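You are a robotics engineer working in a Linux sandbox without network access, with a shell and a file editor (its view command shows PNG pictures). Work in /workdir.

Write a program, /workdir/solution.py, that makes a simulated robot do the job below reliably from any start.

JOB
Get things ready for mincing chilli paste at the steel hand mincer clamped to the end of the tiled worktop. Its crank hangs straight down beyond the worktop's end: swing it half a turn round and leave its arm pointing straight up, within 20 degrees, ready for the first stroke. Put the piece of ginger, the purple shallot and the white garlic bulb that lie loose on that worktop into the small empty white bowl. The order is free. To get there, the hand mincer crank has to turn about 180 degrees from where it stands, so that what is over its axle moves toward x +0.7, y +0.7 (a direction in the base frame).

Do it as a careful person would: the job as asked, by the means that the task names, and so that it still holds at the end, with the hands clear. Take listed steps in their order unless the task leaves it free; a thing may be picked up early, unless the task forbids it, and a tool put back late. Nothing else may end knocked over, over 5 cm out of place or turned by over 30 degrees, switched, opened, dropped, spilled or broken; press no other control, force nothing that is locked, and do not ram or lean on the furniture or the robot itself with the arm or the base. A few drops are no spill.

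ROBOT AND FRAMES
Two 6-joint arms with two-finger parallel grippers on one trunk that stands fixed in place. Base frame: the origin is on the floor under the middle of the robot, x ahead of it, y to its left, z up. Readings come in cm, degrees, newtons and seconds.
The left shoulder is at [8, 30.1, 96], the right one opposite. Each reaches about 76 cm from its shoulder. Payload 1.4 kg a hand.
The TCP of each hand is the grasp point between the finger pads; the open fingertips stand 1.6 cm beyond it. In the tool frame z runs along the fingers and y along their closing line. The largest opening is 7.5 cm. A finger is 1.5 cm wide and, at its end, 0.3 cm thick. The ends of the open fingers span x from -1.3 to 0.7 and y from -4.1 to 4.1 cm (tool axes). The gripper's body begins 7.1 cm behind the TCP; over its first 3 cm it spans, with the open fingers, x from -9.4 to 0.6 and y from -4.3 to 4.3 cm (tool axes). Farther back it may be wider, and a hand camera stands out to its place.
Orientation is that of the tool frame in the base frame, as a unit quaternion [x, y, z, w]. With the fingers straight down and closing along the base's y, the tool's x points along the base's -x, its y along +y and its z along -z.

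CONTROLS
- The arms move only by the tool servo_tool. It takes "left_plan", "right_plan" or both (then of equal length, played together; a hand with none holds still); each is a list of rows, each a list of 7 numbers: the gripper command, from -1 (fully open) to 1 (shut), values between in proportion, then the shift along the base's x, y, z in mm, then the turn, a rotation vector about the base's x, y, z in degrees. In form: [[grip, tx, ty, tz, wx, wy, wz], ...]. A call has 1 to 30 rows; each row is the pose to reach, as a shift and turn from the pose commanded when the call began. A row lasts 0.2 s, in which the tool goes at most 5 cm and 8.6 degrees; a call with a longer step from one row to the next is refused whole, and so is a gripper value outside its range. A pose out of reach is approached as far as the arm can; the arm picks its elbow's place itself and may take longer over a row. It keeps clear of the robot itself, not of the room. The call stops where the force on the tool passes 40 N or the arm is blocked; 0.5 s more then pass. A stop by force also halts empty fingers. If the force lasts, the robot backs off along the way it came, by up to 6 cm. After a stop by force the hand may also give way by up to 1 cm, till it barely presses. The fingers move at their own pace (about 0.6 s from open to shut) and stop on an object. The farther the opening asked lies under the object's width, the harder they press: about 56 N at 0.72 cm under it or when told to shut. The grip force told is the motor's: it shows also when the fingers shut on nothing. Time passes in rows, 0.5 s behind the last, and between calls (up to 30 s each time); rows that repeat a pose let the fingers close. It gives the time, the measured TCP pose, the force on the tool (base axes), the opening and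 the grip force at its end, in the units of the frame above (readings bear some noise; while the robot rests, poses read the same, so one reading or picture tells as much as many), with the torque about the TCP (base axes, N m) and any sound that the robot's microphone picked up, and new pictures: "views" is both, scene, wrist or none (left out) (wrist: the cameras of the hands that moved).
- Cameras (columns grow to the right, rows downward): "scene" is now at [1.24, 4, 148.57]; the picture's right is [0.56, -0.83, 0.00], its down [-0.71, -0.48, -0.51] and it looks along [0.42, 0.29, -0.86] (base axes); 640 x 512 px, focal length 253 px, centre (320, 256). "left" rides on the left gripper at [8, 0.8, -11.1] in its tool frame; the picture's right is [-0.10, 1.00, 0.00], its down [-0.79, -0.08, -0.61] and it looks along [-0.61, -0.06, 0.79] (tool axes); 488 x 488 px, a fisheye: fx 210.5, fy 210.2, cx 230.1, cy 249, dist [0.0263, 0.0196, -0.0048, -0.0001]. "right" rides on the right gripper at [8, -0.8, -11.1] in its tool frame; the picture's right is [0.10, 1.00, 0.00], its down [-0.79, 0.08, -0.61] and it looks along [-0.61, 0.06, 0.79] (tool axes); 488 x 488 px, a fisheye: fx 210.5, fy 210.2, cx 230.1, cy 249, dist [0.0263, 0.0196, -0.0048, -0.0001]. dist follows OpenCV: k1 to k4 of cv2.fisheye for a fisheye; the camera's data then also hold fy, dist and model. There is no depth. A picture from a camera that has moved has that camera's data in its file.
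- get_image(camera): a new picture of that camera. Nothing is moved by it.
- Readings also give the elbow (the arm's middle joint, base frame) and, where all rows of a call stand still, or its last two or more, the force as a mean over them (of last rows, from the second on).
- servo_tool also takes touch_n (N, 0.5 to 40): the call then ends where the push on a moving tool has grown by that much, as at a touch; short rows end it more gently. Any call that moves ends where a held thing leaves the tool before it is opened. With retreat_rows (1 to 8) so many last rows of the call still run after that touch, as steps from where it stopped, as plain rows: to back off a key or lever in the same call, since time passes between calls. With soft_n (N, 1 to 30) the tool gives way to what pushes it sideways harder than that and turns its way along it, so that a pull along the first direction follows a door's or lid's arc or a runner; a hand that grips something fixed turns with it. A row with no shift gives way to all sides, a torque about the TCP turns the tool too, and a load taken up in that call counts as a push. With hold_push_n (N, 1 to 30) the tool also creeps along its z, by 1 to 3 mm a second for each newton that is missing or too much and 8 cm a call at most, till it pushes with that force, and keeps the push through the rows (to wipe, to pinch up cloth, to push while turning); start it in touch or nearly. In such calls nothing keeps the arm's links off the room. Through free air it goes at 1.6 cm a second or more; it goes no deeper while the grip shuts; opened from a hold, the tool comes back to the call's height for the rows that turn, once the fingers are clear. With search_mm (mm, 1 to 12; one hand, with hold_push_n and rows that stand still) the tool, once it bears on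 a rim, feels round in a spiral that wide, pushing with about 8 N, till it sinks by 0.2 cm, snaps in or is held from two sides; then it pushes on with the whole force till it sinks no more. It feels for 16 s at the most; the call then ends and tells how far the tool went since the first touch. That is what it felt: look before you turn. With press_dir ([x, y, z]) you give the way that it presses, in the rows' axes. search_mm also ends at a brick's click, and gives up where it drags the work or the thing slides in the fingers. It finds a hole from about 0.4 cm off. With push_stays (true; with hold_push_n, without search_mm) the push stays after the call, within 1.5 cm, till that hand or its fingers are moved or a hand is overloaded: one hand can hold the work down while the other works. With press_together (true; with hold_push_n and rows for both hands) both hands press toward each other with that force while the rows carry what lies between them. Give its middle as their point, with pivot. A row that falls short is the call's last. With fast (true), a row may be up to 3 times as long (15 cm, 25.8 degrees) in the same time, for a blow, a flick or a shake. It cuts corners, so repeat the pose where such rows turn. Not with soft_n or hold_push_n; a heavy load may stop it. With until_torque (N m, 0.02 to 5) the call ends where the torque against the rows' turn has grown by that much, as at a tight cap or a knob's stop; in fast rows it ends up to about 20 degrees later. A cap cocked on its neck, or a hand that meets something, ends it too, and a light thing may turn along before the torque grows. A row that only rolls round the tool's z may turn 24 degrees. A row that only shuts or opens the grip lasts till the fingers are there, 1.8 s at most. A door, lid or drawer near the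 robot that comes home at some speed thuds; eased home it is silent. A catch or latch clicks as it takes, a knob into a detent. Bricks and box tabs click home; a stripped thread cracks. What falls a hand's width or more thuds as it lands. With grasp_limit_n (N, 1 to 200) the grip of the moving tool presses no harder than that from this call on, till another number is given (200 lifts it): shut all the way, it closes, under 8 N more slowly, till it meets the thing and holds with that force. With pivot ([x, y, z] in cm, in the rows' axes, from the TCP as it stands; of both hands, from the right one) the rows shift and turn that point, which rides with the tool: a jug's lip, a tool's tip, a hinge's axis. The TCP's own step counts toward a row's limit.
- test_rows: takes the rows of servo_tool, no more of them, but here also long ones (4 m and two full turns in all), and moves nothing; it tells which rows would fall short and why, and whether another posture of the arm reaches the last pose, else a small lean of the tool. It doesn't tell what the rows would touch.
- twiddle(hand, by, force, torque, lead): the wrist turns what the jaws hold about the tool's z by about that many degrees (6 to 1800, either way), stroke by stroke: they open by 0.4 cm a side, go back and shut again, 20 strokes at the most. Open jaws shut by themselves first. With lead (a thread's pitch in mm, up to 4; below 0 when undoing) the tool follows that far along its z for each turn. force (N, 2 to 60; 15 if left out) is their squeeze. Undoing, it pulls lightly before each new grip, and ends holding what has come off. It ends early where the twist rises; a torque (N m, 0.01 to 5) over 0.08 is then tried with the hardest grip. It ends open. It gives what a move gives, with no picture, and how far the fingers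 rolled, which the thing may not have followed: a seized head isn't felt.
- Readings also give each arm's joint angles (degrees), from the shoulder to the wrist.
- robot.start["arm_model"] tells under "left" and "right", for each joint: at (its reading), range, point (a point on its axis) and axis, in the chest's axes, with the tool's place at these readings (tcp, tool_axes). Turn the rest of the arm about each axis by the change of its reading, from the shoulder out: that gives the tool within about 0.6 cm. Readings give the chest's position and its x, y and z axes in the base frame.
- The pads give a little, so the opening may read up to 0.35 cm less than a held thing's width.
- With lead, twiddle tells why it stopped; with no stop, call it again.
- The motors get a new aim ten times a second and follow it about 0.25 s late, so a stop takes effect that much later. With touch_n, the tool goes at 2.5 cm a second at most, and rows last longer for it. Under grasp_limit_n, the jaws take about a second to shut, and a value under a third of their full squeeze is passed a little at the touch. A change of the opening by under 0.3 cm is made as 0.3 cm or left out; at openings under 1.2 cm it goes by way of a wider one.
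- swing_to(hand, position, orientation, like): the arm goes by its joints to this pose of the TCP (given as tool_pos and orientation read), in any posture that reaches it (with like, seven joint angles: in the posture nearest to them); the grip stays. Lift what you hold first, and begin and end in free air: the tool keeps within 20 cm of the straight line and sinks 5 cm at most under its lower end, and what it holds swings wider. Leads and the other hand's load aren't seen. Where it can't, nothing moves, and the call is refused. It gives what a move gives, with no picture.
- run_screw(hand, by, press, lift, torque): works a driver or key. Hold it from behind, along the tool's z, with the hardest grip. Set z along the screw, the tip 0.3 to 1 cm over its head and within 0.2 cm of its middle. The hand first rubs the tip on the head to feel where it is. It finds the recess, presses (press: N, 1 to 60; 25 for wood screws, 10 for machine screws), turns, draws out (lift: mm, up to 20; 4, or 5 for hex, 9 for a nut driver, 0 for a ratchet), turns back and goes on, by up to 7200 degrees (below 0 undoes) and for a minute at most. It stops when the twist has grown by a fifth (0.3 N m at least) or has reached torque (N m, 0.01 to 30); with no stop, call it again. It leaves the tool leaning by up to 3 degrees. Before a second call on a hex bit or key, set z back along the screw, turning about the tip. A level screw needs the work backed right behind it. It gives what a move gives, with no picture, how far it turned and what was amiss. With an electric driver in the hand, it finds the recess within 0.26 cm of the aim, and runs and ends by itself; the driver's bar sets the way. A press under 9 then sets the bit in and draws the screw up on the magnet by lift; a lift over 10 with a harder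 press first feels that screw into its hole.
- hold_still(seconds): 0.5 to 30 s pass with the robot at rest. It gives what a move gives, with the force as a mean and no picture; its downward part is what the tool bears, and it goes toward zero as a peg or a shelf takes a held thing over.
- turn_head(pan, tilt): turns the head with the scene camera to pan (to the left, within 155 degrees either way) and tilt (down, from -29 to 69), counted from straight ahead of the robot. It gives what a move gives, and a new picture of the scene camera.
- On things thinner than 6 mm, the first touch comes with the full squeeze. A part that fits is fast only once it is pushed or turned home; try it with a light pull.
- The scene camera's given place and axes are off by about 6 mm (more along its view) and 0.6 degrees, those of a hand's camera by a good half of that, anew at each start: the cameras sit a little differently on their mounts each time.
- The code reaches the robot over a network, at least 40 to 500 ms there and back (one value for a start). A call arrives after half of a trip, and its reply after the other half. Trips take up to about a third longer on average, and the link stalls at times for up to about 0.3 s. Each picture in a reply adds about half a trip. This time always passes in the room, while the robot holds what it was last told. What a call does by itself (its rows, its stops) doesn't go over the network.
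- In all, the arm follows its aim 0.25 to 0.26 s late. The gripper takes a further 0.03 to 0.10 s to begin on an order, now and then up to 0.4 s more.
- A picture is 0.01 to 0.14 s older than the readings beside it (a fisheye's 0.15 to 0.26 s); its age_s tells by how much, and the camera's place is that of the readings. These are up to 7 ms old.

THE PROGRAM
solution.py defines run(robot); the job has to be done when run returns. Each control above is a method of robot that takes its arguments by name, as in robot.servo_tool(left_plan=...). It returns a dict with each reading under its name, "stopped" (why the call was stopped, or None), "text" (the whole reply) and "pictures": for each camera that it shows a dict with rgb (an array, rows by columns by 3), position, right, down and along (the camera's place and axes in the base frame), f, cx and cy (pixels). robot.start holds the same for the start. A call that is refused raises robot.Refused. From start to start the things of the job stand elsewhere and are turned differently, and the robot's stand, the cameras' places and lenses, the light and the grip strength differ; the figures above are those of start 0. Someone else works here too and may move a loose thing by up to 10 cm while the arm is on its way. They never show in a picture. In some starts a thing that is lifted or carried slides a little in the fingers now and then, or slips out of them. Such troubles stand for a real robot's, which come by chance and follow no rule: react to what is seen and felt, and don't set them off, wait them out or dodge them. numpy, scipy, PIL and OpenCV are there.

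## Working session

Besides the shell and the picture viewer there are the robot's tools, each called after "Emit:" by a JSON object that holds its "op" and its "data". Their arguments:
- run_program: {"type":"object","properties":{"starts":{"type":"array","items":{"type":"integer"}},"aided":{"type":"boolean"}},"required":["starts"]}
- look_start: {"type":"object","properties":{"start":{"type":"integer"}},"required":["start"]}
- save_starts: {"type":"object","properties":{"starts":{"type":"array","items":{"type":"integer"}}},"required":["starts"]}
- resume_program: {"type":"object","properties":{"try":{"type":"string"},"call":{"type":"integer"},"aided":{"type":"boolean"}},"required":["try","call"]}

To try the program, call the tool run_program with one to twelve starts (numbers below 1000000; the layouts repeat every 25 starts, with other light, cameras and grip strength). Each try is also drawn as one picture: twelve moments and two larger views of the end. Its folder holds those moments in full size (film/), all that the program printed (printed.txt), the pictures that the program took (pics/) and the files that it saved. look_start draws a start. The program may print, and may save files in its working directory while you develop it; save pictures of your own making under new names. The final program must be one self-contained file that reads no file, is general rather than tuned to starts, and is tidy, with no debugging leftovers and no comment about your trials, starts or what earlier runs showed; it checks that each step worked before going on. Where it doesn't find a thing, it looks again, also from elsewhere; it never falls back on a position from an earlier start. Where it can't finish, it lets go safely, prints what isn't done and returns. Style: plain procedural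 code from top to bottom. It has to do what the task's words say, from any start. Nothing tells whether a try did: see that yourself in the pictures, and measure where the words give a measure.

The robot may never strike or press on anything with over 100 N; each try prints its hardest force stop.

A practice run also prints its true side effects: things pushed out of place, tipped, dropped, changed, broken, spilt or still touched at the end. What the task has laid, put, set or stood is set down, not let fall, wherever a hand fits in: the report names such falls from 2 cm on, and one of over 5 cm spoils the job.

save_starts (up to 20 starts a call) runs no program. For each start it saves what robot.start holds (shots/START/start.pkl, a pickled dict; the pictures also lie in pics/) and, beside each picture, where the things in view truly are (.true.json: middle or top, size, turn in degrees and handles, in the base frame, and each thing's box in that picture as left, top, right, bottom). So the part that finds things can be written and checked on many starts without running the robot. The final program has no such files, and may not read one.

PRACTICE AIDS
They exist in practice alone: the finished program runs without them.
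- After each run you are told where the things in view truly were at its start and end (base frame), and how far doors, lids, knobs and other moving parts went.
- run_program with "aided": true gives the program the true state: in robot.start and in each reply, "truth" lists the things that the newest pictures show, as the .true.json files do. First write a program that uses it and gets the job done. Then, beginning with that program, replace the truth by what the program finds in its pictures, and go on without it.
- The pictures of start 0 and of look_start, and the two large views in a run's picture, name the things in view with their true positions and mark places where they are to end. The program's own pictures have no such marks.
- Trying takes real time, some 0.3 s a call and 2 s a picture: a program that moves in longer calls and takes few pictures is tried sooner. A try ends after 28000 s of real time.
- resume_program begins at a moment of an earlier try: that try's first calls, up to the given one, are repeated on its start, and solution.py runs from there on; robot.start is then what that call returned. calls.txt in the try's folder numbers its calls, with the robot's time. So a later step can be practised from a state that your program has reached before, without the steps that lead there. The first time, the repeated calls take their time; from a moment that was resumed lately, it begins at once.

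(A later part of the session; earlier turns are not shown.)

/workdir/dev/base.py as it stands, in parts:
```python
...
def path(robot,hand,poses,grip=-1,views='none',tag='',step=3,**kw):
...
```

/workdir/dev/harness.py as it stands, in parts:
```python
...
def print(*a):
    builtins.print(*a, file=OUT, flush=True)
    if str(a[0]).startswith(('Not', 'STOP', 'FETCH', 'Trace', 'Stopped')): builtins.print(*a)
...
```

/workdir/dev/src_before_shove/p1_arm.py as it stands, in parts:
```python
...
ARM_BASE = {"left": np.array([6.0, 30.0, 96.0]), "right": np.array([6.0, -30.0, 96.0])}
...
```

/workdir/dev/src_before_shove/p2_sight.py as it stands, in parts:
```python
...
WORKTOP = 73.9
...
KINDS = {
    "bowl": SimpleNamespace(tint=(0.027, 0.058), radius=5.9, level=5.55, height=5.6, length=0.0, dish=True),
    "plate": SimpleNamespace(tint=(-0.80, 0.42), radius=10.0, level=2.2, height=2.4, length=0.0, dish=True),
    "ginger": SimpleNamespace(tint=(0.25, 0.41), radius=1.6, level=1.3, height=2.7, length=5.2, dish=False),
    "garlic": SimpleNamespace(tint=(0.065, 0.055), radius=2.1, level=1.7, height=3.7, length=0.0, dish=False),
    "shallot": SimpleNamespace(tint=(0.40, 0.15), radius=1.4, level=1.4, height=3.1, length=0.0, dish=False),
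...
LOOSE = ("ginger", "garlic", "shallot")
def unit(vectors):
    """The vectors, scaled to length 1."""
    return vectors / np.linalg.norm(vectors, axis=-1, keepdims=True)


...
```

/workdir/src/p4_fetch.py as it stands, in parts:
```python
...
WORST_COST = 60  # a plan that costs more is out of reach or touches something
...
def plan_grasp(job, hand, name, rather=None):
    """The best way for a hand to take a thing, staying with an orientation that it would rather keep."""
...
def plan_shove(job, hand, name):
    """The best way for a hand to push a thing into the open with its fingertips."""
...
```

Emit:
{"op": "run_program", "data": {"starts": [48,49,50,51,52,53], "aided": true}}

```text
start 48: the program ran to its end; ended at 290 s after 201 calls; force stops 0; side effects: none; picture: runs/029_start48/film.png
truly, at the start (base frame, cm): hand mincer crank middle [61.9, 49.8, 79.6], turned to 0.0 degrees (shut 0.0, open 360.0); ginger middle [48.0, 16.6, 75.2], turned 38.0 degrees; sauce bowl middle [66.5, -5.5, 76.7], turned -43.0 degrees; shallot middle [55.2, 6.8, 75.4], turned 52.0 degrees; garlic middle [42.1, 6.4, 75.8], turned -17.0 degrees; chilli middle [56.8, 24.9, 74.5], turned 165.0 degrees; chilli middle [57.1, 30.3, 74.4], turned 6.0 degrees; chilli middle [62.0, 34.5, 74.5], turned -109.0 degrees
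truly, at the end (base frame, cm): hand mincer crank middle [61.9, 49.8, 79.6], turned to 0.0 degrees (shut 0.0, open 360.0); ginger middle [65.0, -11.6, 75.2], turned -22.0 degrees; sauce bowl middle [66.5, -5.4, 76.7], turned -44.0 degrees; shallot middle [67.2, -7.4, 76.6], turned -51.0 degrees; garlic middle [72.7, 8.9, 75.8], turned -32.0 degrees; chilli middle [57.1, 30.3, 74.4], turned 6.0 degrees; chilli middle [56.8, 24.9, 74.5], turned 165.0 degrees; chilli middle [62.0, 34.5, 74.5], turned -109.0 degrees; chilli middle [66.7, 23.7, 75.2], turned -150.0 degrees
truly, parts that move: hand mincer crank turns from 0 (shut) to 360 (open) degrees: 0 at the start, 0 to 0 on the way, 0 at the end
STOP-FAKE near ginger 251 8.2
FETCH FAILED ginger
STOP-FAKE near garlic 126 7.9
FETCH FAILED garlic
STOP-FAKE near shallot 145 7.0
FETCH FAILED shallot
FETCH FAILED ginger
FETCH FAILED garlic
FETCH FAILED ginger
FETCH FAILED garlic
STOP shove ginger right 125.6 at [-1.26 -6.31 -4.25] [-0.9   0.44  0.  ] way [-6.76  1.81  0.  ]
FETCH FAILED ginger
STOP shove garlic left 153.3 at [ 6.74 14.05 -3.85] None way [6.76 1.81 0.  ]
FETCH FAILED garlic
FETCH FAILED ginger
Not done: the ginger is not seen in the bowl.
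Not done: the garlic is not seen in the bowl.

start 49: the program ran to its end; ended at 396 s after 243 calls; force stops 0; side effects: garlic on the floor; picture: runs/029_start49/film.png
truly, at the start (base frame, cm): hand mincer crank middle [61.9, 49.8, 79.6], turned to 0.0 degrees (shut 0.0, open 360.0); ginger middle [52.5, 12.4, 75.2], turned 45.0 degrees; sauce bowl middle [59.3, 0.9, 76.7], turned -136.0 degrees; shallot middle [41.8, 4.0, 75.4], turned -58.0 degrees; garlic middle [47.7, -2.3, 75.8], turned -64.0 degrees; chilli middle [57.1, 30.3, 74.4], turned 6.0 degrees; chilli middle [56.8, 24.9, 74.5], turned 165.0 degrees; chilli middle [62.0, 34.5, 74.5], turned -109.0 degrees; chilli middle [66.7, 23.7, 75.2], turned -150.0 degrees
truly, at the end (base frame, cm): hand mincer crank middle [61.9, 49.8, 79.6], turned to 0.0 degrees (shut 0.0, open 360.0); ginger middle [61.2, 0.7, 76.7], turned -86.0 degrees; sauce bowl middle [59.3, 0.8, 76.7], turned -137.0 degrees; shallot middle [57.8, 0.4, 76.8], turned 7.0 degrees; garlic middle [28.7, -26.9, 1.9], turned 134.0 degrees; chilli middle [56.8, 24.9, 74.5], turned 165.0 degrees; chilli middle [69.9, 20.2, 75.3], turned -131.0 degrees; plastic dish middle [69.3, 21.2, 75.0], turned -135.0 degrees; chilli middle [72.4, 19.0, 75.2], turned 62.0 degrees; chilli middle [66.7, 23.7, 75.2], turned -150.0 degrees; chilli middle [69.1, 22.8, 75.3], turned 40.0 degrees; chilli middle [57.1, 30.3, 74.4], turned 6.0 degrees; orange half middle [84.0, 2.7, 76.3], turned -135.0 degrees; chilli middle [62.0, 34.5, 74.5], turned -109.0 degrees; orange half middle [85.9, 9.7, 76.3], turned -135.0 degrees; plate middle [87.0, 5.7, 75.0], turned -135.0 degrees
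truly, parts that move: hand mincer crank turns from 0 (shut) to 360 (open) degrees: 0 at the start, 0 to 0 on the way, 0 at the end
STOP-FAKE near ginger 104 8.2
FETCH FAILED ginger
STOP-FAKE near garlic 247 7.4
FETCH FAILED garlic
STOP-FAKE near shallot 235 7.6
FETCH FAILED shallot
Not done: the garlic is not seen in the bowl.

start 50: the program ran to its end; ended at 790 s after 421 calls; force stops 0; side effects: none; picture: runs/029_start50/film.png
truly, at the start (base frame, cm): hand mincer crank middle [58.4, 53.3, 79.6], turned to 0.0 degrees (shut 0.0, open 360.0); ginger middle [40.6, 16.4, 75.2], turned -30.0 degrees; sauce bowl middle [57.4, 4.9, 76.7], turned -162.0 degrees; shallot middle [41.3, 3.8, 75.4], turned 162.0 degrees; garlic middle [46.1, -2.3, 75.8], turned -40.0 degrees; chilli middle [53.6, 33.8, 74.4], turned 6.0 degrees; chilli middle [53.2, 28.5, 74.5], turned 165.0 degrees; chilli middle [58.5, 38.0, 74.5], turned -109.0 degrees; chilli middle [63.1, 27.2, 75.2], turned -150.0 degrees
truly, at the end (base frame, cm): hand mincer crank middle [58.4, 53.3, 79.6], turned to 0.0 degrees (shut 0.0, open 360.0); ginger middle [60.4, 4.2, 76.9], turned 149.0 degrees; sauce bowl middle [60.4, 5.0, 76.7], turned -167.0 degrees; shallot middle [62.0, 7.6, 76.6], turned 102.0 degrees; garlic middle [46.2, -7.0, 6.6], turned -151.0 degrees; chilli middle [53.6, 33.8, 74.4], turned 6.0 degrees; chilli middle [53.2, 28.5, 74.5], turned 165.0 degrees; chilli middle [66.4, 23.7, 75.3], turned -131.0 degrees; chilli middle [68.9, 22.5, 75.2], turned 62.0 degrees; plastic dish middle [65.8, 24.7, 75.0], turned -135.0 degrees; orange half middle [80.5, 6.2, 76.3], turned -135.0 degrees; chilli middle [63.1, 27.2, 75.2], turned -150.0 degrees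; chilli middle [65.6, 26.3, 75.3], turned 40.0 degrees; chilli middle [58.5, 38.0, 74.5], turned -109.0 degrees; orange half middle [82.4, 13.3, 76.3], turned -135.0 degrees; plate middle [83.4, 9.2, 75.0], turned -135.0 degrees
truly, parts that move: hand mincer crank turns from 0 (shut) to 360 (open) degrees: 0 at the start, 0 to 0 on the way, 0 at the end
STOP-FAKE near ginger 148 7.8
FETCH FAILED ginger
STOP-FAKE near garlic 204 7.3
FETCH FAILED garlic
STOP-FAKE near shallot 223 8.1
FETCH FAILED shallot
FETCH FAILED ginger
FETCH FAILED shallot
FETCH FAILED ginger
STOP shove ginger left 3.5 at [-7.39  5.75 -4.25] [0.59 0.81 0.  ] way [-4.95 -4.95  0.  ]
Not done: the garlic is not seen in the bowl.

start 51: the program ran to its end; ended at 323 s after 206 calls; force stops 0; side effects: none; picture: runs/029_start51/film.png
truly, at the start (base frame, cm): hand mincer crank middle [61.9, 49.8, 79.6], turned to 0.0 degrees (shut 0.0, open 360.0); ginger middle [49.4, 15.3, 75.2], turned 72.0 degrees; sauce bowl middle [60.9, 0.6, 76.7], turned 31.0 degrees; shallot middle [52.4, 7.7, 75.4], turned -179.0 degrees; garlic middle [45.2, 3.7, 75.8], turned 37.0 degrees; chilli middle [56.8, 24.9, 74.5], turned 165.0 degrees; chilli middle [57.1, 30.3, 74.4], turned 6.0 degrees; chilli middle [62.0, 34.5, 74.5], turned -109.0 degrees; chilli middle [66.7, 23.7, 75.2], turned -150.0 degrees
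truly, at the end (base frame, cm): hand mincer crank middle [61.9, 49.8, 79.6], turned to 0.0 degrees (shut 0.0, open 360.0); ginger middle [61.9, -0.2, 76.7], turned 21.0 degrees; sauce bowl middle [61.4, 0.6, 76.7], turned 22.0 degrees; shallot middle [58.2, 1.2, 77.0], turned -130.0 degrees; garlic middle [60.7, 3.3, 77.4], turned 32.0 degrees; chilli middle [57.1, 30.3, 74.4], turned 6.0 degrees; chilli middle [56.8, 24.9, 74.5], turned 165.0 degrees; chilli middle [62.0, 34.5, 74.5], turned -109.0 degrees
truly, parts that move: hand mincer crank turns from 0 (shut) to 360 (open) degrees: 0 at the start, 0 to 0 on the way, 0 at the end
STOP-FAKE near ginger 100 7.6
FETCH FAILED ginger
STOP-FAKE near garlic 203 8.2
FETCH FAILED garlic
STOP-FAKE near shallot 234 7.6
FETCH FAILED shallot

start 52: the program ran to its end; ended at 327 s after 229 calls; force stops 0; side effects: shallot on the floor; picture: runs/029_start52/film.png
truly, at the start (base frame, cm): hand mincer crank middle [58.4, 53.3, 79.6], turned to 0.0 degrees (shut 0.0, open 360.0); ginger middle [47.0, 16.1, 75.2], turned -159.0 degrees; sauce bowl middle [59.9, -4.5, 76.7], turned 65.0 degrees; shallot middle [40.3, 9.9, 75.4], turned 96.0 degrees; garlic middle [46.2, 1.1, 75.8], turned -27.0 degrees; chilli middle [53.2, 28.5, 74.5], turned 165.0 degrees; chilli middle [53.6, 33.8, 74.4], turned 6.0 degrees; chilli middle [58.5, 38.0, 74.5], turned -109.0 degrees; chilli middle [63.1, 27.2, 75.2], turned -150.0 degrees; chilli middle [65.6, 26.3, 75.3], turned 40.0 degrees; plastic dish middle [65.8, 24.7, 75.0], turned -135.0 degrees; chilli middle [66.4, 23.7, 75.3], turned -131.0 degrees
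truly, at the end (base frame, cm): hand mincer crank middle [58.4, 53.3, 79.6], turned to 0.0 degrees (shut 0.0, open 360.0); ginger middle [58.4, -3.7, 76.7], turned -142.0 degrees; sauce bowl middle [59.5, -4.9, 76.7], turned 55.0 degrees; garlic middle [61.3, -6.0, 77.3], turned -10.0 degrees; chilli middle [53.6, 33.8, 74.4], turned 6.0 degrees; chilli middle [53.2, 28.5, 74.5], turned 165.0 degrees; orange half middle [80.5, 6.2, 76.3], turned -135.0 degrees; chilli middle [58.5, 38.0, 74.5], turned -109.0 degrees; chilli middle [66.4, 23.7, 75.3], turned -131.0 degrees; chilli middle [68.9, 22.5, 75.2], turned 62.0 degrees; plastic dish middle [65.8, 24.7, 75.0], turned -135.0 degrees; plate middle [83.4, 9.2, 75.0], turned -135.0 degrees; orange half middle [82.4, 13.3, 76.3], turned -135.0 degrees; chilli middle [63.1, 27.2, 75.2], turned -150.0 degrees; chilli middle [65.6, 26.3, 75.3], turned 40.0 degrees; orange half middle [87.5, 8.1, 76.3], turned -135.0 degrees
truly, parts that move: hand mincer crank turns from 0 (shut) to 360 (open) degrees: 0 at the start, 0 to 0 on the way, 0 at the end
STOP-FAKE near ginger 129 8.5
FETCH FAILED ginger
STOP-FAKE near garlic 238 7.6
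FETCH FAILED garlic
STOP-FAKE near shallot 276 8.3
FETCH FAILED shallot
Not done: the shallot is not seen in the bowl.

start 53: the program ran to its end; ended at 514 s after 284 calls; force stops 0; side effects: none; picture: runs/029_start53/film.png
truly, at the start (base frame, cm): hand mincer crank middle [58.4, 53.3, 79.6], turned to 0.0 degrees (shut 0.0, open 360.0); ginger middle [42.4, 12.6, 75.2], turned 55.0 degrees; sauce bowl middle [62.8, 2.8, 76.7], turned 129.0 degrees; shallot middle [37.1, 5.7, 75.4], turned 77.0 degrees; garlic middle [45.0, 3.2, 75.8], turned 81.0 degrees; chilli middle [53.6, 33.8, 74.4], turned 6.0 degrees; chilli middle [53.2, 28.5, 74.5], turned 165.0 degrees; chilli middle [58.5, 38.0, 74.5], turned -109.0 degrees; chilli middle [63.1, 27.2, 75.2], turned -150.0 degrees; chilli middle [65.6, 26.3, 75.3], turned 40.0 degrees
truly, at the end (base frame, cm): hand mincer crank middle [58.4, 53.3, 79.6], turned to 0.0 degrees (shut 0.0, open 360.0); ginger middle [63.9, 3.7, 77.9], turned -62.0 degrees; sauce bowl middle [64.8, 3.6, 76.7], turned 128.0 degrees; shallot middle [63.6, 0.8, 76.6], turned 105.0 degrees; garlic middle [67.3, 4.5, 77.3], turned -38.0 degrees; chilli middle [53.6, 33.8, 74.4], turned 6.0 degrees; chilli middle [53.2, 28.5, 74.5], turned 165.0 degrees; chilli middle [58.5, 38.0, 74.5], turned -109.0 degrees; chilli middle [63.1, 27.2, 75.2], turned -150.0 degrees; chilli middle [65.6, 26.3, 75.3], turned 40.0 degrees; plastic dish middle [65.8, 24.8, 75.0], turned -135.0 degrees
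truly, parts that move: hand mincer crank turns from 0 (shut) to 360 (open) degrees: 0 at the start, 0 to 0 on the way, 0 at the end; dry goods cupboard left door turns from 0 (shut) to 105 (open) degrees: 0 at the start, 0 to 0 on the way, 0 at the end
STOP-FAKE near ginger 119 7.0
FETCH FAILED ginger
STOP-FAKE near garlic 209 7.5
FETCH FAILED garlic
STOP-FAKE near shallot 236 7.3
FETCH FAILED shallot
FETCH FAILED ginger
FETCH FAILED garlic
FETCH FAILED ginger
STOP shove ginger left 4.9 at [-7.06  4.1  -4.25] [0.1 1.  0. ] way [-4.95 -4.95  0.  ]
FETCH FAILED ginger
```

```bash
cd /workdir; python3 dev/summ.py 029; for s in 50 53; do echo == $s; grep -v "stock\|^    bowl\|lifted" runs/029_start$s/dbg.txt | cut -c1-190 | sed -n '/near shallot 2[0-9][0-9] /,$p' | head -70; done
```

```text
48 gi r6.4 z1.3 ga r15.6 z1.9 sh r2.1 z2.7 down [5.9] bowl 0.1 -1 crank [] fails 10 caught 0 unseen 0
49 gi r1.9 z2.8 ga r41.3 z-72.0 sh r1.6 z2.9 down [5.3, 3.8] bowl 0.1 -1 crank [] fails 3 caught 0 unseen 0 garlic moved [-12.  -10.3]@67
50 gi r0.8 z3.0 ga r18.6 z-67.3 sh r3.1 z2.7 down [3.0, 5.6] bowl 3.0 -5 crank [] fails 6 caught 0 unseen 0 garlic moved [-1.9  7.8]@68 ginger moved [-2.8 -5.1]@331
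51 gi r0.9 z2.8 ga r2.8 z3.5 sh r3.3 z3.1 down [5.0, 5.9, 5.6] bowl 0.5 -9 crank [] fails 3 caught 0 unseen 0
52 gi r1.6 z2.8 ga r2.1 z3.4 sh r99.9 z-72.7 down [3.1, 4.7] bowl 0.6 -10 crank [] fails 3 caught 0 unseen 0 shallot moved [-24.9 -10.2]@97
53 gi r0.9 z4.0 ga r2.7 z3.4 sh r3.0 z2.7 down [3.7, 5.0, 6.2] bowl 2.2 -1 crank [] fails 7 caught 0 unseen 0 garlic moved [-1.5  0.2]@125 ginger moved [-1.4 -2.9]@218
== 50
STOP-FAKE near shallot 223 8.1
   open ginger from bowl [-6.9  5.8  1.3] B [57.6  4.9 76.7] -161.0 tcp [-5.99 -5.12  3.33] z [ 0.51 -0.34 -0.79] y [ 0.76 -0.25  0.6 ]
   back ginger from bowl [-6.9  5.8  1.3] B [57.6  4.9 76.7] -161.0 tcp [-7.22 -4.23  6.63] z [ 0.5  -0.34 -0.8 ] y [ 0.77 -0.25  0.59]
FETCH FAILED shallot
survey 279.6 ['bowl', 'plate', 'ginger', 'shallot'] {}
  plan ginger left 27.1 -1.2 room 0.4 depth 2.12 fall 0.2 [-17.  45.  95.  20.  28.  80.] [-24.  62.  57.  32.   1. -29.]
  plan ginger right 57.0 -0.7 room -0.3 depth 2.12 fall 0.2 [ 46.  67.  54.  26.  10. -13.] [38. 69. 49. 26. 22. 27.]
   open ginger from bowl [-6.9  5.8  1.3] B [57.6  4.9 76.7] -161.0 tcp [-7.23  6.84  0.58] z [ 0.06 -0.64 -0.76] y [ 0.94 -0.23  0.27]
   back ginger from bowl [-6.9  5.8  1.3] B [57.6  4.9 76.7] -161.0 tcp [-7.61  8.85  3.36] z [ 0.05 -0.64 -0.77] y [ 0.94 -0.22  0.25]
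FETCH FAILED ginger
survey 357.8 ['bowl', 'plate', 'ginger', 'shallot'] {}
  plan shallot left 6.7 -2.5 room 1.5 depth 1.31 fall 0.2 [-39.  70.  49.  24. -13. -24.] [-29.  62.  63.  25. -19. -29.]
  plan shallot right 1.2 -1.8 room 2.4 depth 0.95 fall 0.6 [ 22.  64.  56.  40. -15. -36.] [34. 68. 54. 16.  0. -9.]
  near shallot 3.1 shift [-0.1  -0.21  0.  ] off [0.44 0.33 3.97] landmark [ 0.07  0.14 -0.03]
  near shallot 0 shift [-0.22 -0.3   0.  ] off [0.27 0.29 0.22] landmark [ 0.28  0.47 -0.1 ]
   open ginger from bowl [-6.9  5.8  1.3] B [57.6  4.9 76.7] -161.0 tcp [ -2.42 -12.24  -2.56] z [ 0.21  0.35 -0.91] y [-0.87  0.5  -0.  ]
   back ginger from bowl [-6.9  5.8  1.3] B [57.6  4.9 76.7] -161.0 tcp [ -3.09 -13.13   0.74] z [ 0.2   0.35 -0.92] y [-0.86  0.5  -0.  ]
FETCH FAILED shallot
survey 446.4 ['bowl', 'plate', 'ginger', 'shallot'] {}
  plan ginger left 27.9 -1.3 room 0.3 depth 2.12 fall 0.2 [-16.  47.  91.  26.  30.  88.] [-27.  62.  57.  33.  -0.   9.]
  plan ginger right 52.4 -0.9 room -0.3 depth 1.81 fall 0.2 [45. 63. 64. 16. 11. -2.] [33. 63. 62. 13. -0. 10.]
   open ginger from bowl [-6.9  5.8  1.3] B [57.6  4.9 76.7] -161.0 tcp [-7.13  6.68  0.66] z [ 0.07 -0.65 -0.76] y [ 0.94 -0.22  0.27]
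   back ginger from bowl [-6.9  5.8  1.3] B [57.6  4.9 76.7] -161.0 tcp [-7.75  8.6   3.37] z [ 0.05 -0.63 -0.77] y [ 0.94 -0.22  0.25]
FETCH FAILED ginger
survey 546.5 ['bowl', 'plate', 'ginger', 'shallot'] {}
  plan shallot left 9.4 -2.5 room 0.5 depth 1.31 fall 0.2 [-36.  70.  49.  22.   3.  12.] [-29.  62.  62.  26. -19. -29.]
  plan shallot right 1.3 -1.8 room 1.8 depth 0.95 fall 0.6 [25. 65. 56. 37. 10. 23.] [34. 69. 53. 17.  0. -9.]
  near shallot 3.1 shift [-0.24  0.02  0.  ] off [0.34 0.17 3.95] landmark [ 0.11 -0.05 -0.  ]
  near shallot 0 shift [-0.21  0.01  0.  ] off [ 0.12 -0.03 -0.03] landmark [ 0.36 -0.05 -0.06]
  release -1.2 fall 0.7 [ 0.    0.   -2.84]
   first shallot from bowl [0.8 1.6 3.6] B [57.6  4.9 76.7] -161.0 tcp [-0.18 -0.39 -1.41] z [ 0.31  0.59 -0.74] y [-0.89  0.46 -0.01]
   down shallot from bowl [0.8 1.6 3. ] B [57.6  4.9 76.7] -161.0 tcp [-0.18 -0.39 -1.92] z [ 0.32  0.59 -0.74] y [-0.89  0.46 -0.02]
   open ginger from bowl [-6.9  5.8  1.3] B [57.6  4.9 76.7] -161.0 tcp [-0.16 -0.41 -2.09] z [ 0.32  0.59 -0.74] y [-0.89  0.46 -0.01]
   back ginger from bowl [-6.9  5.8  1.3] B [57.6  4.9 76.7] -161.0 tcp [-1.43 -2.11  0.43] z [ 0.3   0.58 -0.75] y [-0.89  0.46 -0.  ]
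   after shallot from bowl [1.2 1.5 2.7] B [57.6  4.9 76.7] -161.0 tcp [-0.01 -0.48  8.88] z [ 0.31  0.59 -0.74] y [-0.89  0.46 -0.  ]
STOP shove ginger left 3.5 at [-7.39  5.75 -4.25] [0.59 0.81 0.  ] way [-4.95 -4.95  0.  ]
   shoved ginger from bowl [-9.7  0.7  1.3] B [57.6  4.9 76.7] -161.0 tcp [-8.63  4.87 -3.51] z [ 0.31 -0.4  -0.86] y [-0.54  0.67 -0.5 ]
   open ginger from bowl [-9.7  0.7  1.3] B [57.6  4.9 76.7] -161.0 tcp [-8.57  4.78 -3.44] z [ 0.31 -0.4  -0.86] y [-0.54  0.67 -0.51]
   back ginger from bowl [-9.8  0.7  1.3] B [57.6  4.9 76.7] -161.0 tcp [-9.44  5.81 -0.03] z [ 0.31 -0.4  -0.86] y [-0.54  0.67 -0.5 ]
survey 685.0 ['bowl', 'plate', 'ginger'] {'shallot': True}
  plan ginger left 9.1 3.5 room 0.3 depth 1.37 fall 0.2 [-37.  56.  72.  43.  -5.  59.] [ -26.   58.   64.   40.  -10. -108.]
  plan ginger right 11.8 3.9 room 0.4 depth 1.60 fall 1.3 [ 42.  62.  59.  40.  -4. -44.] [  33.   62.   56.   37.  -14. -107.]
  near ginger 2.7 shift [0.03 0.13 0.  ] off [0.42 0.12 4.15] landmark [ 0.11 -0.03  0.04]
  near ginger 0 shift [0.08 0.07 0.  ] off [-0.09 -0.06 -0.02] landmark [ 0.02 -0.09  0.05]
  release 4.6 fall 1.9 [-0.61 -0.35 -0.16]
   first ginger from bowl [-0.3 -0.2  6.1] B [60.3  5.  76.7] -167.0 tcp [-0.97 -1.31  1.81] z [ 0.27  0.5  -0.82] y [-0.54 -0.63 -0.56]
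   down ginger from bowl [ 0.  -0.1  5.6] B [60.3  5.  76.7] -167.0 tcp [-0.7  -1.23  1.2 ] z [ 0.27  0.5  -0.82] y [-0.54 -0.63 -0.56]
   open ginger from bowl [0.  0.1 4.1] B [60.4  5.  76.7] -167.0 tcp [-0.67 -1.21  1.29] z [ 0.27  0.5  -0.82] y [-0.53 -0.63 -0.56]
   back ginger from bowl [ 0.  -0.8  3. ] B [60.4  5.  76.7] -167.0 tcp [-1.69 -2.66  4.05] z [ 0.26  0.49 -0.83] y [-0.55 -0.64 -0.55]
   after ginger from bowl [ 0.  -0.8  3. ] B [60.4  5.  76.7] -167.0 tcp [-3.91 -1.48  6.82] z [ 0.26  0.5  -0.83] y [-0.54 -0.64 -0.55]
survey 789.5 ['bowl', 'plate'] {'shallot': True, 'ginger': True}
Not done: the garlic is not seen in the bowl.
== 53
STOP-FAKE near shallot 236 7.3
   open ginger from bowl [-6.2  4.1  1.5] B [62.8  2.8 76.7] 129.0 tcp [-4.62 -5.74  3.19] z [ 0.53 -0.34 -0.78] y [0.81 0.46 0.36]
   back ginger from bowl [-6.2  4.1  1.5] B [62.8  2.8 76.7] 129.0 tcp [-6.11 -4.69  6.04] z [ 0.52 -0.33 -0.78] y [0.81 0.46 0.35]
FETCH FAILED shallot
survey 194.6 ['bowl', 'plate', 'ginger', 'garlic', 'shallot'] {}
  plan ginger left 164.5 4.5 room -2.5 depth 1.12 fall 1.2 [-35.  68.  56.  45. -22. 104.] [ -22.   66.   51.   34.    2. -107.]
  plan ginger right 166.2 2.2 room -2.5 depth 1.41 fall 0.7 [ 36.  70.  51.  21.  -4. -13.] [30. 68. 56.  7. -0. 10.]
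   open ginger from bowl [-6.2  4.1  1.5] B [62.8  2.8 76.7] 129.0 tcp [-34.27 -38.46  19.98] z [ 0.21 -0.   -0.98] y [0. 1. 0.]
   back ginger from bowl [-6.2  4.1  1.5] B [62.8  2.8 76.7] 129.0 tcp [-34.96 -38.38  23.96] z [ 0.21 -0.   -0.98] y [0. 1. 0.]
FETCH FAILED ginger
survey 205.7 ['bowl', 'plate', 'ginger', 'garlic', 'shallot'] {}
  plan garlic left 1.6 0.7 room 2.7 depth 0.97 fall 1.0 [-38.  64.  59.  26.  -1.  -2.] [-25.  68.  52.  18.   0. -10.]
  plan garlic right 0.1 4.4 room 3.5 depth 0.73 fall 2.1 [ 21.  64.  58.  56.  -8. 105.] [28. 71. 48. 11. -1. 49.]
  near garlic 3.7 shift [-0.12 -0.21  0.  ] off [0.55 0.11 4.79] landmark [-0.13  0.37  0.09]
  near garlic 0 shift [ 1.35 -1.12  0.  ] off [-1.27  1.06  0.07] landmark [-2.11  1.89  0.77]
   open ginger from bowl [-6.2  4.1  1.5] B [62.8  2.8 76.7] 129.0 tcp [ -9.51 -11.06  -3.23] z [ 0.51 -0.37 -0.78] y [ 0.59  0.81 -0.  ]
   back ginger from bowl [-6.2  4.1  1.5] B [62.8  2.8 76.7] 129.0 tcp [-11.11  -9.68  -0.4 ] z [ 0.5  -0.36 -0.79] y [0.59 0.81 0.  ]
FETCH FAILED garlic
survey 251.3 ['bowl', 'plate', 'ginger', 'garlic', 'shallot'] {}
  plan shallot left 124.1 -0.9 room 1.9 depth 0.74 fall 1.4 [-40.  88.  14.  84. -15.  68.] [-25.  69.  51.  18.   0.  10.]
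  plan shallot right 5.8 0.3 room 1.3 depth 1.31 fall 1.8 [ 19.  69.  51.  27. -21. -37.] [27. 73. 46. 12. -2. 29.]
  near shallot 3.1 shift [ 0.01 -0.02  0.  ] off [0.05 0.01 3.92] landmark [0.08 0.11 0.04]
  near shallot 0 shift [-0.05  0.01  0.  ] off [0.14 0.05 0.15] landmark [0.1  0.11 0.  ]
  release 0.0 fall 1.6 [ 1.8   0.   -1.89]
   first shallot from bowl [2.2 1.  4.4] B [62.8  2.8 76.7] 129.0 tcp [ 1.04 -0.14  0.22] z [ 0.67  0.37 -0.65] y [-0.7   0.6  -0.38]
   down shallot from bowl [2.2 1.  3.7] B [62.8  2.8 76.7] 129.0 tcp [ 0.9  -0.26 -0.78] z [ 0.66  0.37 -0.65] y [-0.7   0.6  -0.38]
   open ginger from bowl [-6.2  4.1  1.5] B [62.8  2.8 76.7] 129.0 tcp [ 0.95 -0.27 -0.78] z [ 0.67  0.37 -0.65] y [-0.7   0.6  -0.38]
   back ginger from bowl [-6.2  4.1  1.5] B [62.8  2.8 76.7] 129.0 tcp [-1.27 -1.48  1.39] z [ 0.66  0.36 -0.66] y [-0.71  0.6  -0.38]
   after shallot from bowl [ 2.4 -0.3  2.7] B [62.8  2.8 76.7] 129.0 tcp [0.11 0.63 8.76] z [ 0.66  0.37 -0.65] y [-0.71  0.6  -0.38]
  plan ginger left 155.4 4.6 room -1.8 depth 1.12 fall 1.8 [-35.  64.  65.  39. -21. 108.] [ -22.   64.   56.   33.    2. -107.]
  plan ginger right 157.6 3.2 room -1.7 depth 1.41 fall 2.2 [38. 68. 55. 19.  4. -3.] [ 26.  68.  52.  16. -25. -44.]
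   open ginger from bowl [-6.2  4.1  1.5] B [62.8  2.8 76.7] 129.0 tcp [-32.09  34.54  19.43] z [ 0.2   0.06 -0.98] y [-0.26  0.96  0.  ]
   back ginger from bowl [-6.2  4.1  1.5] B [62.8  2.8 76.7] 129.0 tcp [-32.67  34.36  23.53] z [ 0.19  0.06 -0.98] y [-0.26  0.97  0.01]
FETCH FAILED ginger
survey 321.8 ['bowl', 'plate', 'ginger', 'garlic'] {'shallot': True}
  plan garlic left 1.7 1.9 room 2.9 depth 0.97 fall 1.2 [-36.  64.  58.  32.  18.  32.] [-25.  61.  63.  13.   0. -10.]
  plan garlic right 0.0 4.7 room 3.5 depth 0.70 fall 2.0 [ 33.  63.  58.  59.   0. -99.] [ 28.  70.  50.  15. -23. -82.]
  near garlic 3.7 shift [-0.    0.09  0.  ] off [ 0.17 -0.1   4.27] landmark [ 0.1  -0.11  0.15]
  near garlic 0 shift [-0.07  0.15  0.  ] off [ 0.1  -0.12 -0.06] landmark [ 0.13 -0.2   0.14]
  release 4.8 fall 2.0 [ 1.2   2.08 -0.14]
   first garlic from bowl [1.4 2.  6.1] B [62.8  2.8 76.7] 129.0 tcp [1.17 1.39 0.88] z [ 0.38  0.65 -0.66] y [-0.72 -0.24 -0.66]
   down garlic from bowl [1.3 1.9 5. ] B [62.8  2.8 76.7] 129.0 tcp [ 1.1   1.33 -0.16] z [ 0.38  0.65 -0.66] y [-0.72 -0.24 -0.65]
   open ginger from bowl [-6.2  4.1  1.5] B [62.8  2.8 76.7] 128.0 tcp [1.33 1.43 0.06] z [ 0.38  0.65 -0.65] y [-0.71 -0.24 -0.66]
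   back ginger from bowl [-6.2  4.1  1.5] B [62.8  2.8 76.7] 128.0 tcp [-0.11 -0.53  2.23] z [ 0.37  0.64 -0.67] y [-0.72 -0.25 -0.64]
   after garlic from bowl [1.7 2.1 3.4] B [62.8  2.8 76.7] 128.0 tcp [-1.32  1.    7.49] z [ 0.37  0.65 -0.66] y [-0.72 -0.25 -0.65]
STOP shove ginger left 4.9 at [-7.06  4.1  -4.25] [0.1 1.  0. ] way [-4.95 -4.95  0.  ]
   shoved ginger from bowl [-7.6  1.2  1.5] B [62.8  2.8 76.7] 128.0 tcp [-9.01  3.98 -3.71] z [ 0.31 -0.4  -0.86] y [-0.55  0.67 -0.5 ]
   open ginger from bowl [-7.2  0.3  1.6] B [62.8  2.8 76.7] 128.0 tcp [-8.71  3.85 -3.47] z [ 0.31 -0.41 -0.86] y [-0.54  0.66 -0.52]
   back ginger from bowl [-7.4  0.5  1.5] B [62.8  2.8 76.7] 128.0 tcp [-9.58  4.96 -0.24] z [ 0.31 -0.4  -0.86] y [-0.54  0.67 -0.51]
survey 413.8 ['bowl', 'plate', 'ginger'] {'shallot': True, 'garlic': True}
  plan ginger left 29.2 2.6 room 0.4 depth 2.21 fall 2.1 [-32.  52.  86.   8. -22. -52.] [-23.  59.  65.  18.  21.  65.]
  plan ginger right 29.2 3.9 room 0.4 depth 2.21 fall 2.1 [40. 64. 62. 20. 23.  7.] [ 28.  66.  52.  25. -21. -65.]
  near ginger 2.7 shift [ 0.03 -0.1   0.  ] off [0.25 0.25 3.65] landmark [-0.02  0.04  0.  ]
  near ginger 0 shift [ 1.99 -0.06  0.  ] off [-2.24 -0.04 -0.26] landmark [-1.97 -0.03  0.06]
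   open ginger from bowl [-9.3 -0.1  1.5] B [64.8  3.6 76.7] 128.0 tcp [-8.62  0.46 -2.75] z [ 0.66  0.02 -0.75] y [-0.34  0.9  -0.27]
   back ginger from bowl [-9.3 -0.1  1.5] B [64.8  3.6 76.7] 128.0 tcp [-10.54   0.27  -0.05] z [ 0.65  0.02 -0.76] y [-0.35  0.9  -0.27]
FETCH FAILED ginger
survey 451.0 ['bowl', 'plate', 'ginger'] {'shallot': True, 'garlic': True}
  plan ginger left 8.8 5.3 room 0.8 depth 1.11 fall 1.3 [-36.  67.  55.  47. -13. 111.] [ -26.   66.   53.   31.  -18. -107.]
  plan ginger right 12.0 6.2 room 0.5 depth 1.01 fall 1.2 [34. 62. 68. 13.  0.  0.] [26. 71. 48. 12. -3. 47.]
  near ginger 2.7 shift [-0.01  0.04  0.  ] off [ 0.21 -0.27  3.59] landmark [0.06 0.   0.12]
  near ginger 0 shift [-0.08 -0.03  0.  ] off [ 0.11 -0.04  0.01] landmark [0.1  0.04 0.13]
  release 6.0 fall 1.5 [ 0.  -0.7  0.2]
   first ginger from bowl [-0.4 -0.9  6.9] B [64.8  3.6 76.7] 128.0 tcp [-0.74 -0.68  1.78] z [ 0.52 -0.24 -0.82] y [-0.84  0.01 -0.54]
   down ginger from bowl [-0.5 -0.9  6.2] B [64.8  3.6 76.7] 128.0 tcp [-0.83 -0.7   1.02] z [ 0.52 -0.23 -0.82] y [-0.85  0.01 -0.53]
   open ginger from bowl [-0.3 -0.5  5. ] B [64.8  3.6 76.7] 128.0 tcp [-0.91 -0.62  0.95] z [ 0.51 -0.23 -0.83] y [-0.85  0.01 -0.53]
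   back ginger from bowl [-0.9  0.1  4. ] B [64.8  3.6 76.7] 128.0 tcp [-2.37  0.02  3.97] z [ 0.51 -0.23 -0.83] y [-0.85  0.01 -0.53]
   after ginger from bowl [-0.9  0.1  4. ] B [64.8  3.6 76.7] 128.0 tcp [-1.89  2.8   5.69] z [ 0.52 -0.23 -0.82] y [-0.85  0.01 -0.53]
survey 513.1 ['bowl', 'plate'] {'shallot': True, 'garlic': True, 'ginger': True}
```

```bash
cd /workdir; python3 - <<'P'
import glob,re,numpy as np
rooms=[]
for f in glob.glob('runs/02[0-2467]_start*/dbg.txt')+glob.glob('runs/01[6-9]_start*/dbg.txt'):
    t=open(f).read()
    if 'FAKE' in t: continue
    m=re.findall(r'plan (\w+) (\w+) (\S+) (\S+) room (\S+)',t)
    for a,b in zip(m[::2],m[1::2]):
        c=min((a,b),key=lambda x:float(x[2])+float(x[3]));rooms.append((float(c[4]),float(c[2]),c[0],f))
rooms.sort();print(len(rooms));print(*rooms[:8],sep='\n')
P
cat > dev/shove_test.py <<'P'
import sys,numpy as np,time
sys.path.insert(0,'/workdir')
src=''.join(open('/workdir/src/%s.py'%n).read() for n in('p1_arm','p2_sight','p3_look','p4_fetch'))
src=''.join(l for l in src.splitlines(True) if not l.rstrip().endswith('#DBG'))
exec(src)
np.set_printoptions(suppress=True,precision=1,linewidth=200)
r=np.random.default_rng(0);out=[]
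for i in range(int(sys.argv[1])):
    B=np.array([[66.8,4.1],[58.3,6],[59.6,5.3],[58.9,2.6],[63.1,-1.1],[66.5,-5.5],[59.3,.9],[59.9,-4.5],[62.8,2.8]][i%9]+[WORKTOP+5.55])
    name=['ginger','ginger','garlic','shallot'][i%4];a=r.uniform(1.2,5.1);d=r.uniform(6.2,9.5)
    ax=a+np.pi/2+r.normal()*0.4*(d-6)/3
    T=np.r_[B[:2]+d*np.array([np.cos(a),np.sin(a)]),WORKTOP+KINDS[name].level]
    job=SimpleNamespace(clutter=None,shoved=set(),arms={h:SimpleNamespace(offsets=np.zeros(6),failed={n:[] for n in LOOSE}) for h in ARM_BASE},
      things={'bowl':SimpleNamespace(place=B,axis=None),'plate':SimpleNamespace(place=np.array([67.5,23,76.1]),axis=None),name:SimpleNamespace(place=T,axis=np.array([np.cos(ax),np.sin(ax),0]) if name=='ginger' else None)})
    g=min((plan_grasp(job,h,name) for h in job.arms),key=lambda p:p.cost)
    t0=time.time();p=min((plan_shove(job,h,name) for h in job.arms),key=lambda p:p.cost);dt=time.time()-t0
    way=p.end-p.place;job.things[name].place=T+unit(way)*(np.linalg.norm(way)-1.5)
    g2=min((plan_grasp(job,h,name) for h in job.arms),key=lambda p:p.cost)
    out.append((g.cost<25,p.cost<WORST_COST,p.cost<WORST_COST and g2.cost<25))
    if g.cost>25: print(name,'B',B[:2],'a %.0f d %.1f'%(np.degrees(a),d),'grasp %.0f room %.1f'%(g.cost,g.room),'shove %.1f'%p.cost,p.hand,way[:2],'to',job.things[name].place[:2],'then %.0f room %.1f'%(g2.cost,g2.room),'%.1fs'%dt)
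out=np.array(out);h=out[~out[:,0]];print('hemmed',len(h),'of',len(out),'shovable',h[:,1].sum(),'then free',h[:,2].sum())
P
python3 dev/shove_test.py 54
```

```text
145
(0.2, 135.3, 'shallot', 'runs/020_start10/dbg.txt')
(0.2, 136.0, 'shallot', 'runs/020_start10/dbg.txt')
(0.2, 136.2, 'shallot', 'runs/020_start10/dbg.txt')
(0.2, 136.2, 'shallot', 'runs/020_start10/dbg.txt')
(0.3, 6.4, 'ginger', 'runs/020_start8/dbg.txt')
(0.4, 141.6, 'shallot', 'runs/020_start10/dbg.txt')
(1.3, 1.5, 'ginger', 'runs/022_start41/dbg.txt')
(1.3, 5.6, 'ginger', 'runs/018_start2/dbg.txt')
ginger B [66.8  4.1] a 211 d 7.1 grasp 167 room -2.2 shove 12.0 right [-4.9  4.9] to [56.8  4.3] then 6 room 1.1 0.7s
ginger B [58.3  6. ] a 72 d 8.9 grasp 155 room -1.9 shove 122.5 left [-6.1  3.5] to [56.2 17.2] then 6 room 0.5 0.7s
ginger B [63.1 -1.1] a 260 d 6.3 grasp 178 room -3.5 shove 122.7 right [-7.  0.] to [56.5 -7.3] then 10 room 0.4 0.7s
ginger B [66.5 -5.5] a 108 d 9.0 grasp 29 room 0.2 shove 9.4 left [4.9 4.9] to [67.6  7. ] then 124 room 1.2 0.7s
ginger B [62.8  2.8] a 206 d 7.5 grasp 161 room -1.7 shove 8.1 right [-4.9  4.9] to [52.2  3.4] then 8 room 0.6 0.7s
ginger B [66.8  4.1] a 288 d 8.5 grasp 186 room -0.2 shove 118.5 right [7. 0.] to [74.9 -4. ] then 124 room 1.6 0.7s
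ginger B [63.1 -1.1] a 149 d 8.1 grasp 30 room 0.3 shove 6.5 left [-4.9 -4.9] to [52.3 -0.8] then 6 room 0.4 0.8s
ginger B [59.9 -4.5] a 88 d 8.9 grasp 61 room -0.3 shove 9.4 left [6.8 1.8] to [65.6  5.9] then 24 room 0.9 0.7s
ginger B [59.6  5.3] a 159 d 6.9 grasp 166 room -2.1 shove 14.5 left [1.8 6.8] to [54.6 13.1] then 3 room 0.9 0.8s
ginger B [58.9  2.6] a 198 d 7.2 grasp 165 room -2.6 shove 8.4 right [-3.5  6.1] to [49.3  5.1] then 8 room 0.5 0.7s
shallot B [66.5 -5.5] a 92 d 8.3 grasp 120 room 1.2 shove 13.9 left [6.1 3.5] to [70.9  5.5] then 123 room 2.2 0.7s
shallot B [63.1 -1.1] a 283 d 6.7 grasp 132 room 0.3 shove 23.3 right [6.8 1.8] to [69.9 -6.2] then 124 room 1.3 0.7s
ginger B [66.5 -5.5] a 268 d 8.9 grasp 131 room 0.4 shove 16.8 right [ 6.1 -3.5] to [ 70.9 -17.2] then 123 room 3.2 0.8s
shallot B [62.8  2.8] a 277 d 6.3 grasp 127 room 0.3 shove 122.7 right [-6.8 -1.8] to [58.2 -4.9] then 2 room 2.0 0.7s
ginger B [66.8  4.1] a 206 d 6.3 grasp 179 room -3.1 shove 119.0 right [-3.5  6.1] to [58.4  6.1] then 10 room 0.4 0.8s
ginger B [58.3  6. ] a 72 d 8.7 grasp 155 room -1.9 shove 121.3 left [-6.1  3.5] to [56.2 17. ] then 6 room 0.4 0.7s
garlic B [59.6  5.3] a 276 d 6.4 grasp 25 room 0.8 shove 120.5 right [-6.8 -1.8] to [55.  -2.5] then 2 room 1.8 0.7s
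ginger B [63.1 -1.1] a 285 d 8.1 grasp 158 room -1.8 shove 16.4 right [7. 0.] to [70.6 -8.9] then 124 room 1.3 0.8s
ginger B [62.8  2.8] a 133 d 7.6 grasp 158 room -1.5 shove 7.8 left [-6.1 -3.5] to [52.9  5.6] then 5 room 0.8 0.7s
ginger B [58.9  2.6] a 78 d 8.9 grasp 148 room -1.2 shove 15.3 left [ 6.8 -1.8] to [66.   9.9] then 150 room -1.0 0.8s
ginger B [63.1 -1.1] a 254 d 6.2 grasp 179 room -3.4 shove 122.2 right [-6.8  1.8] to [56.1 -5.7] then 11 room 0.3 0.8s
garlic B [66.5 -5.5] a 86 d 8.4 grasp 125 room 1.6 shove 15.0 left [6.8 1.8] to [72.3  4.3] then 123 room 2.3 0.7s
ginger B [59.9 -4.5] a 262 d 6.4 grasp 176 room -3.0 shove 122.2 right [-7.  0.] to [ 53.5 -10.8] then 9 room 0.6 0.8s
ginger B [62.8  2.8] a 165 d 7.8 grasp 157 room -2.1 shove 7.0 left [-3.5 -6.1] to [52.5  0.1] then 7 room 0.6 0.7s
hemmed 24 of 54 shovable 15 then free 8
```

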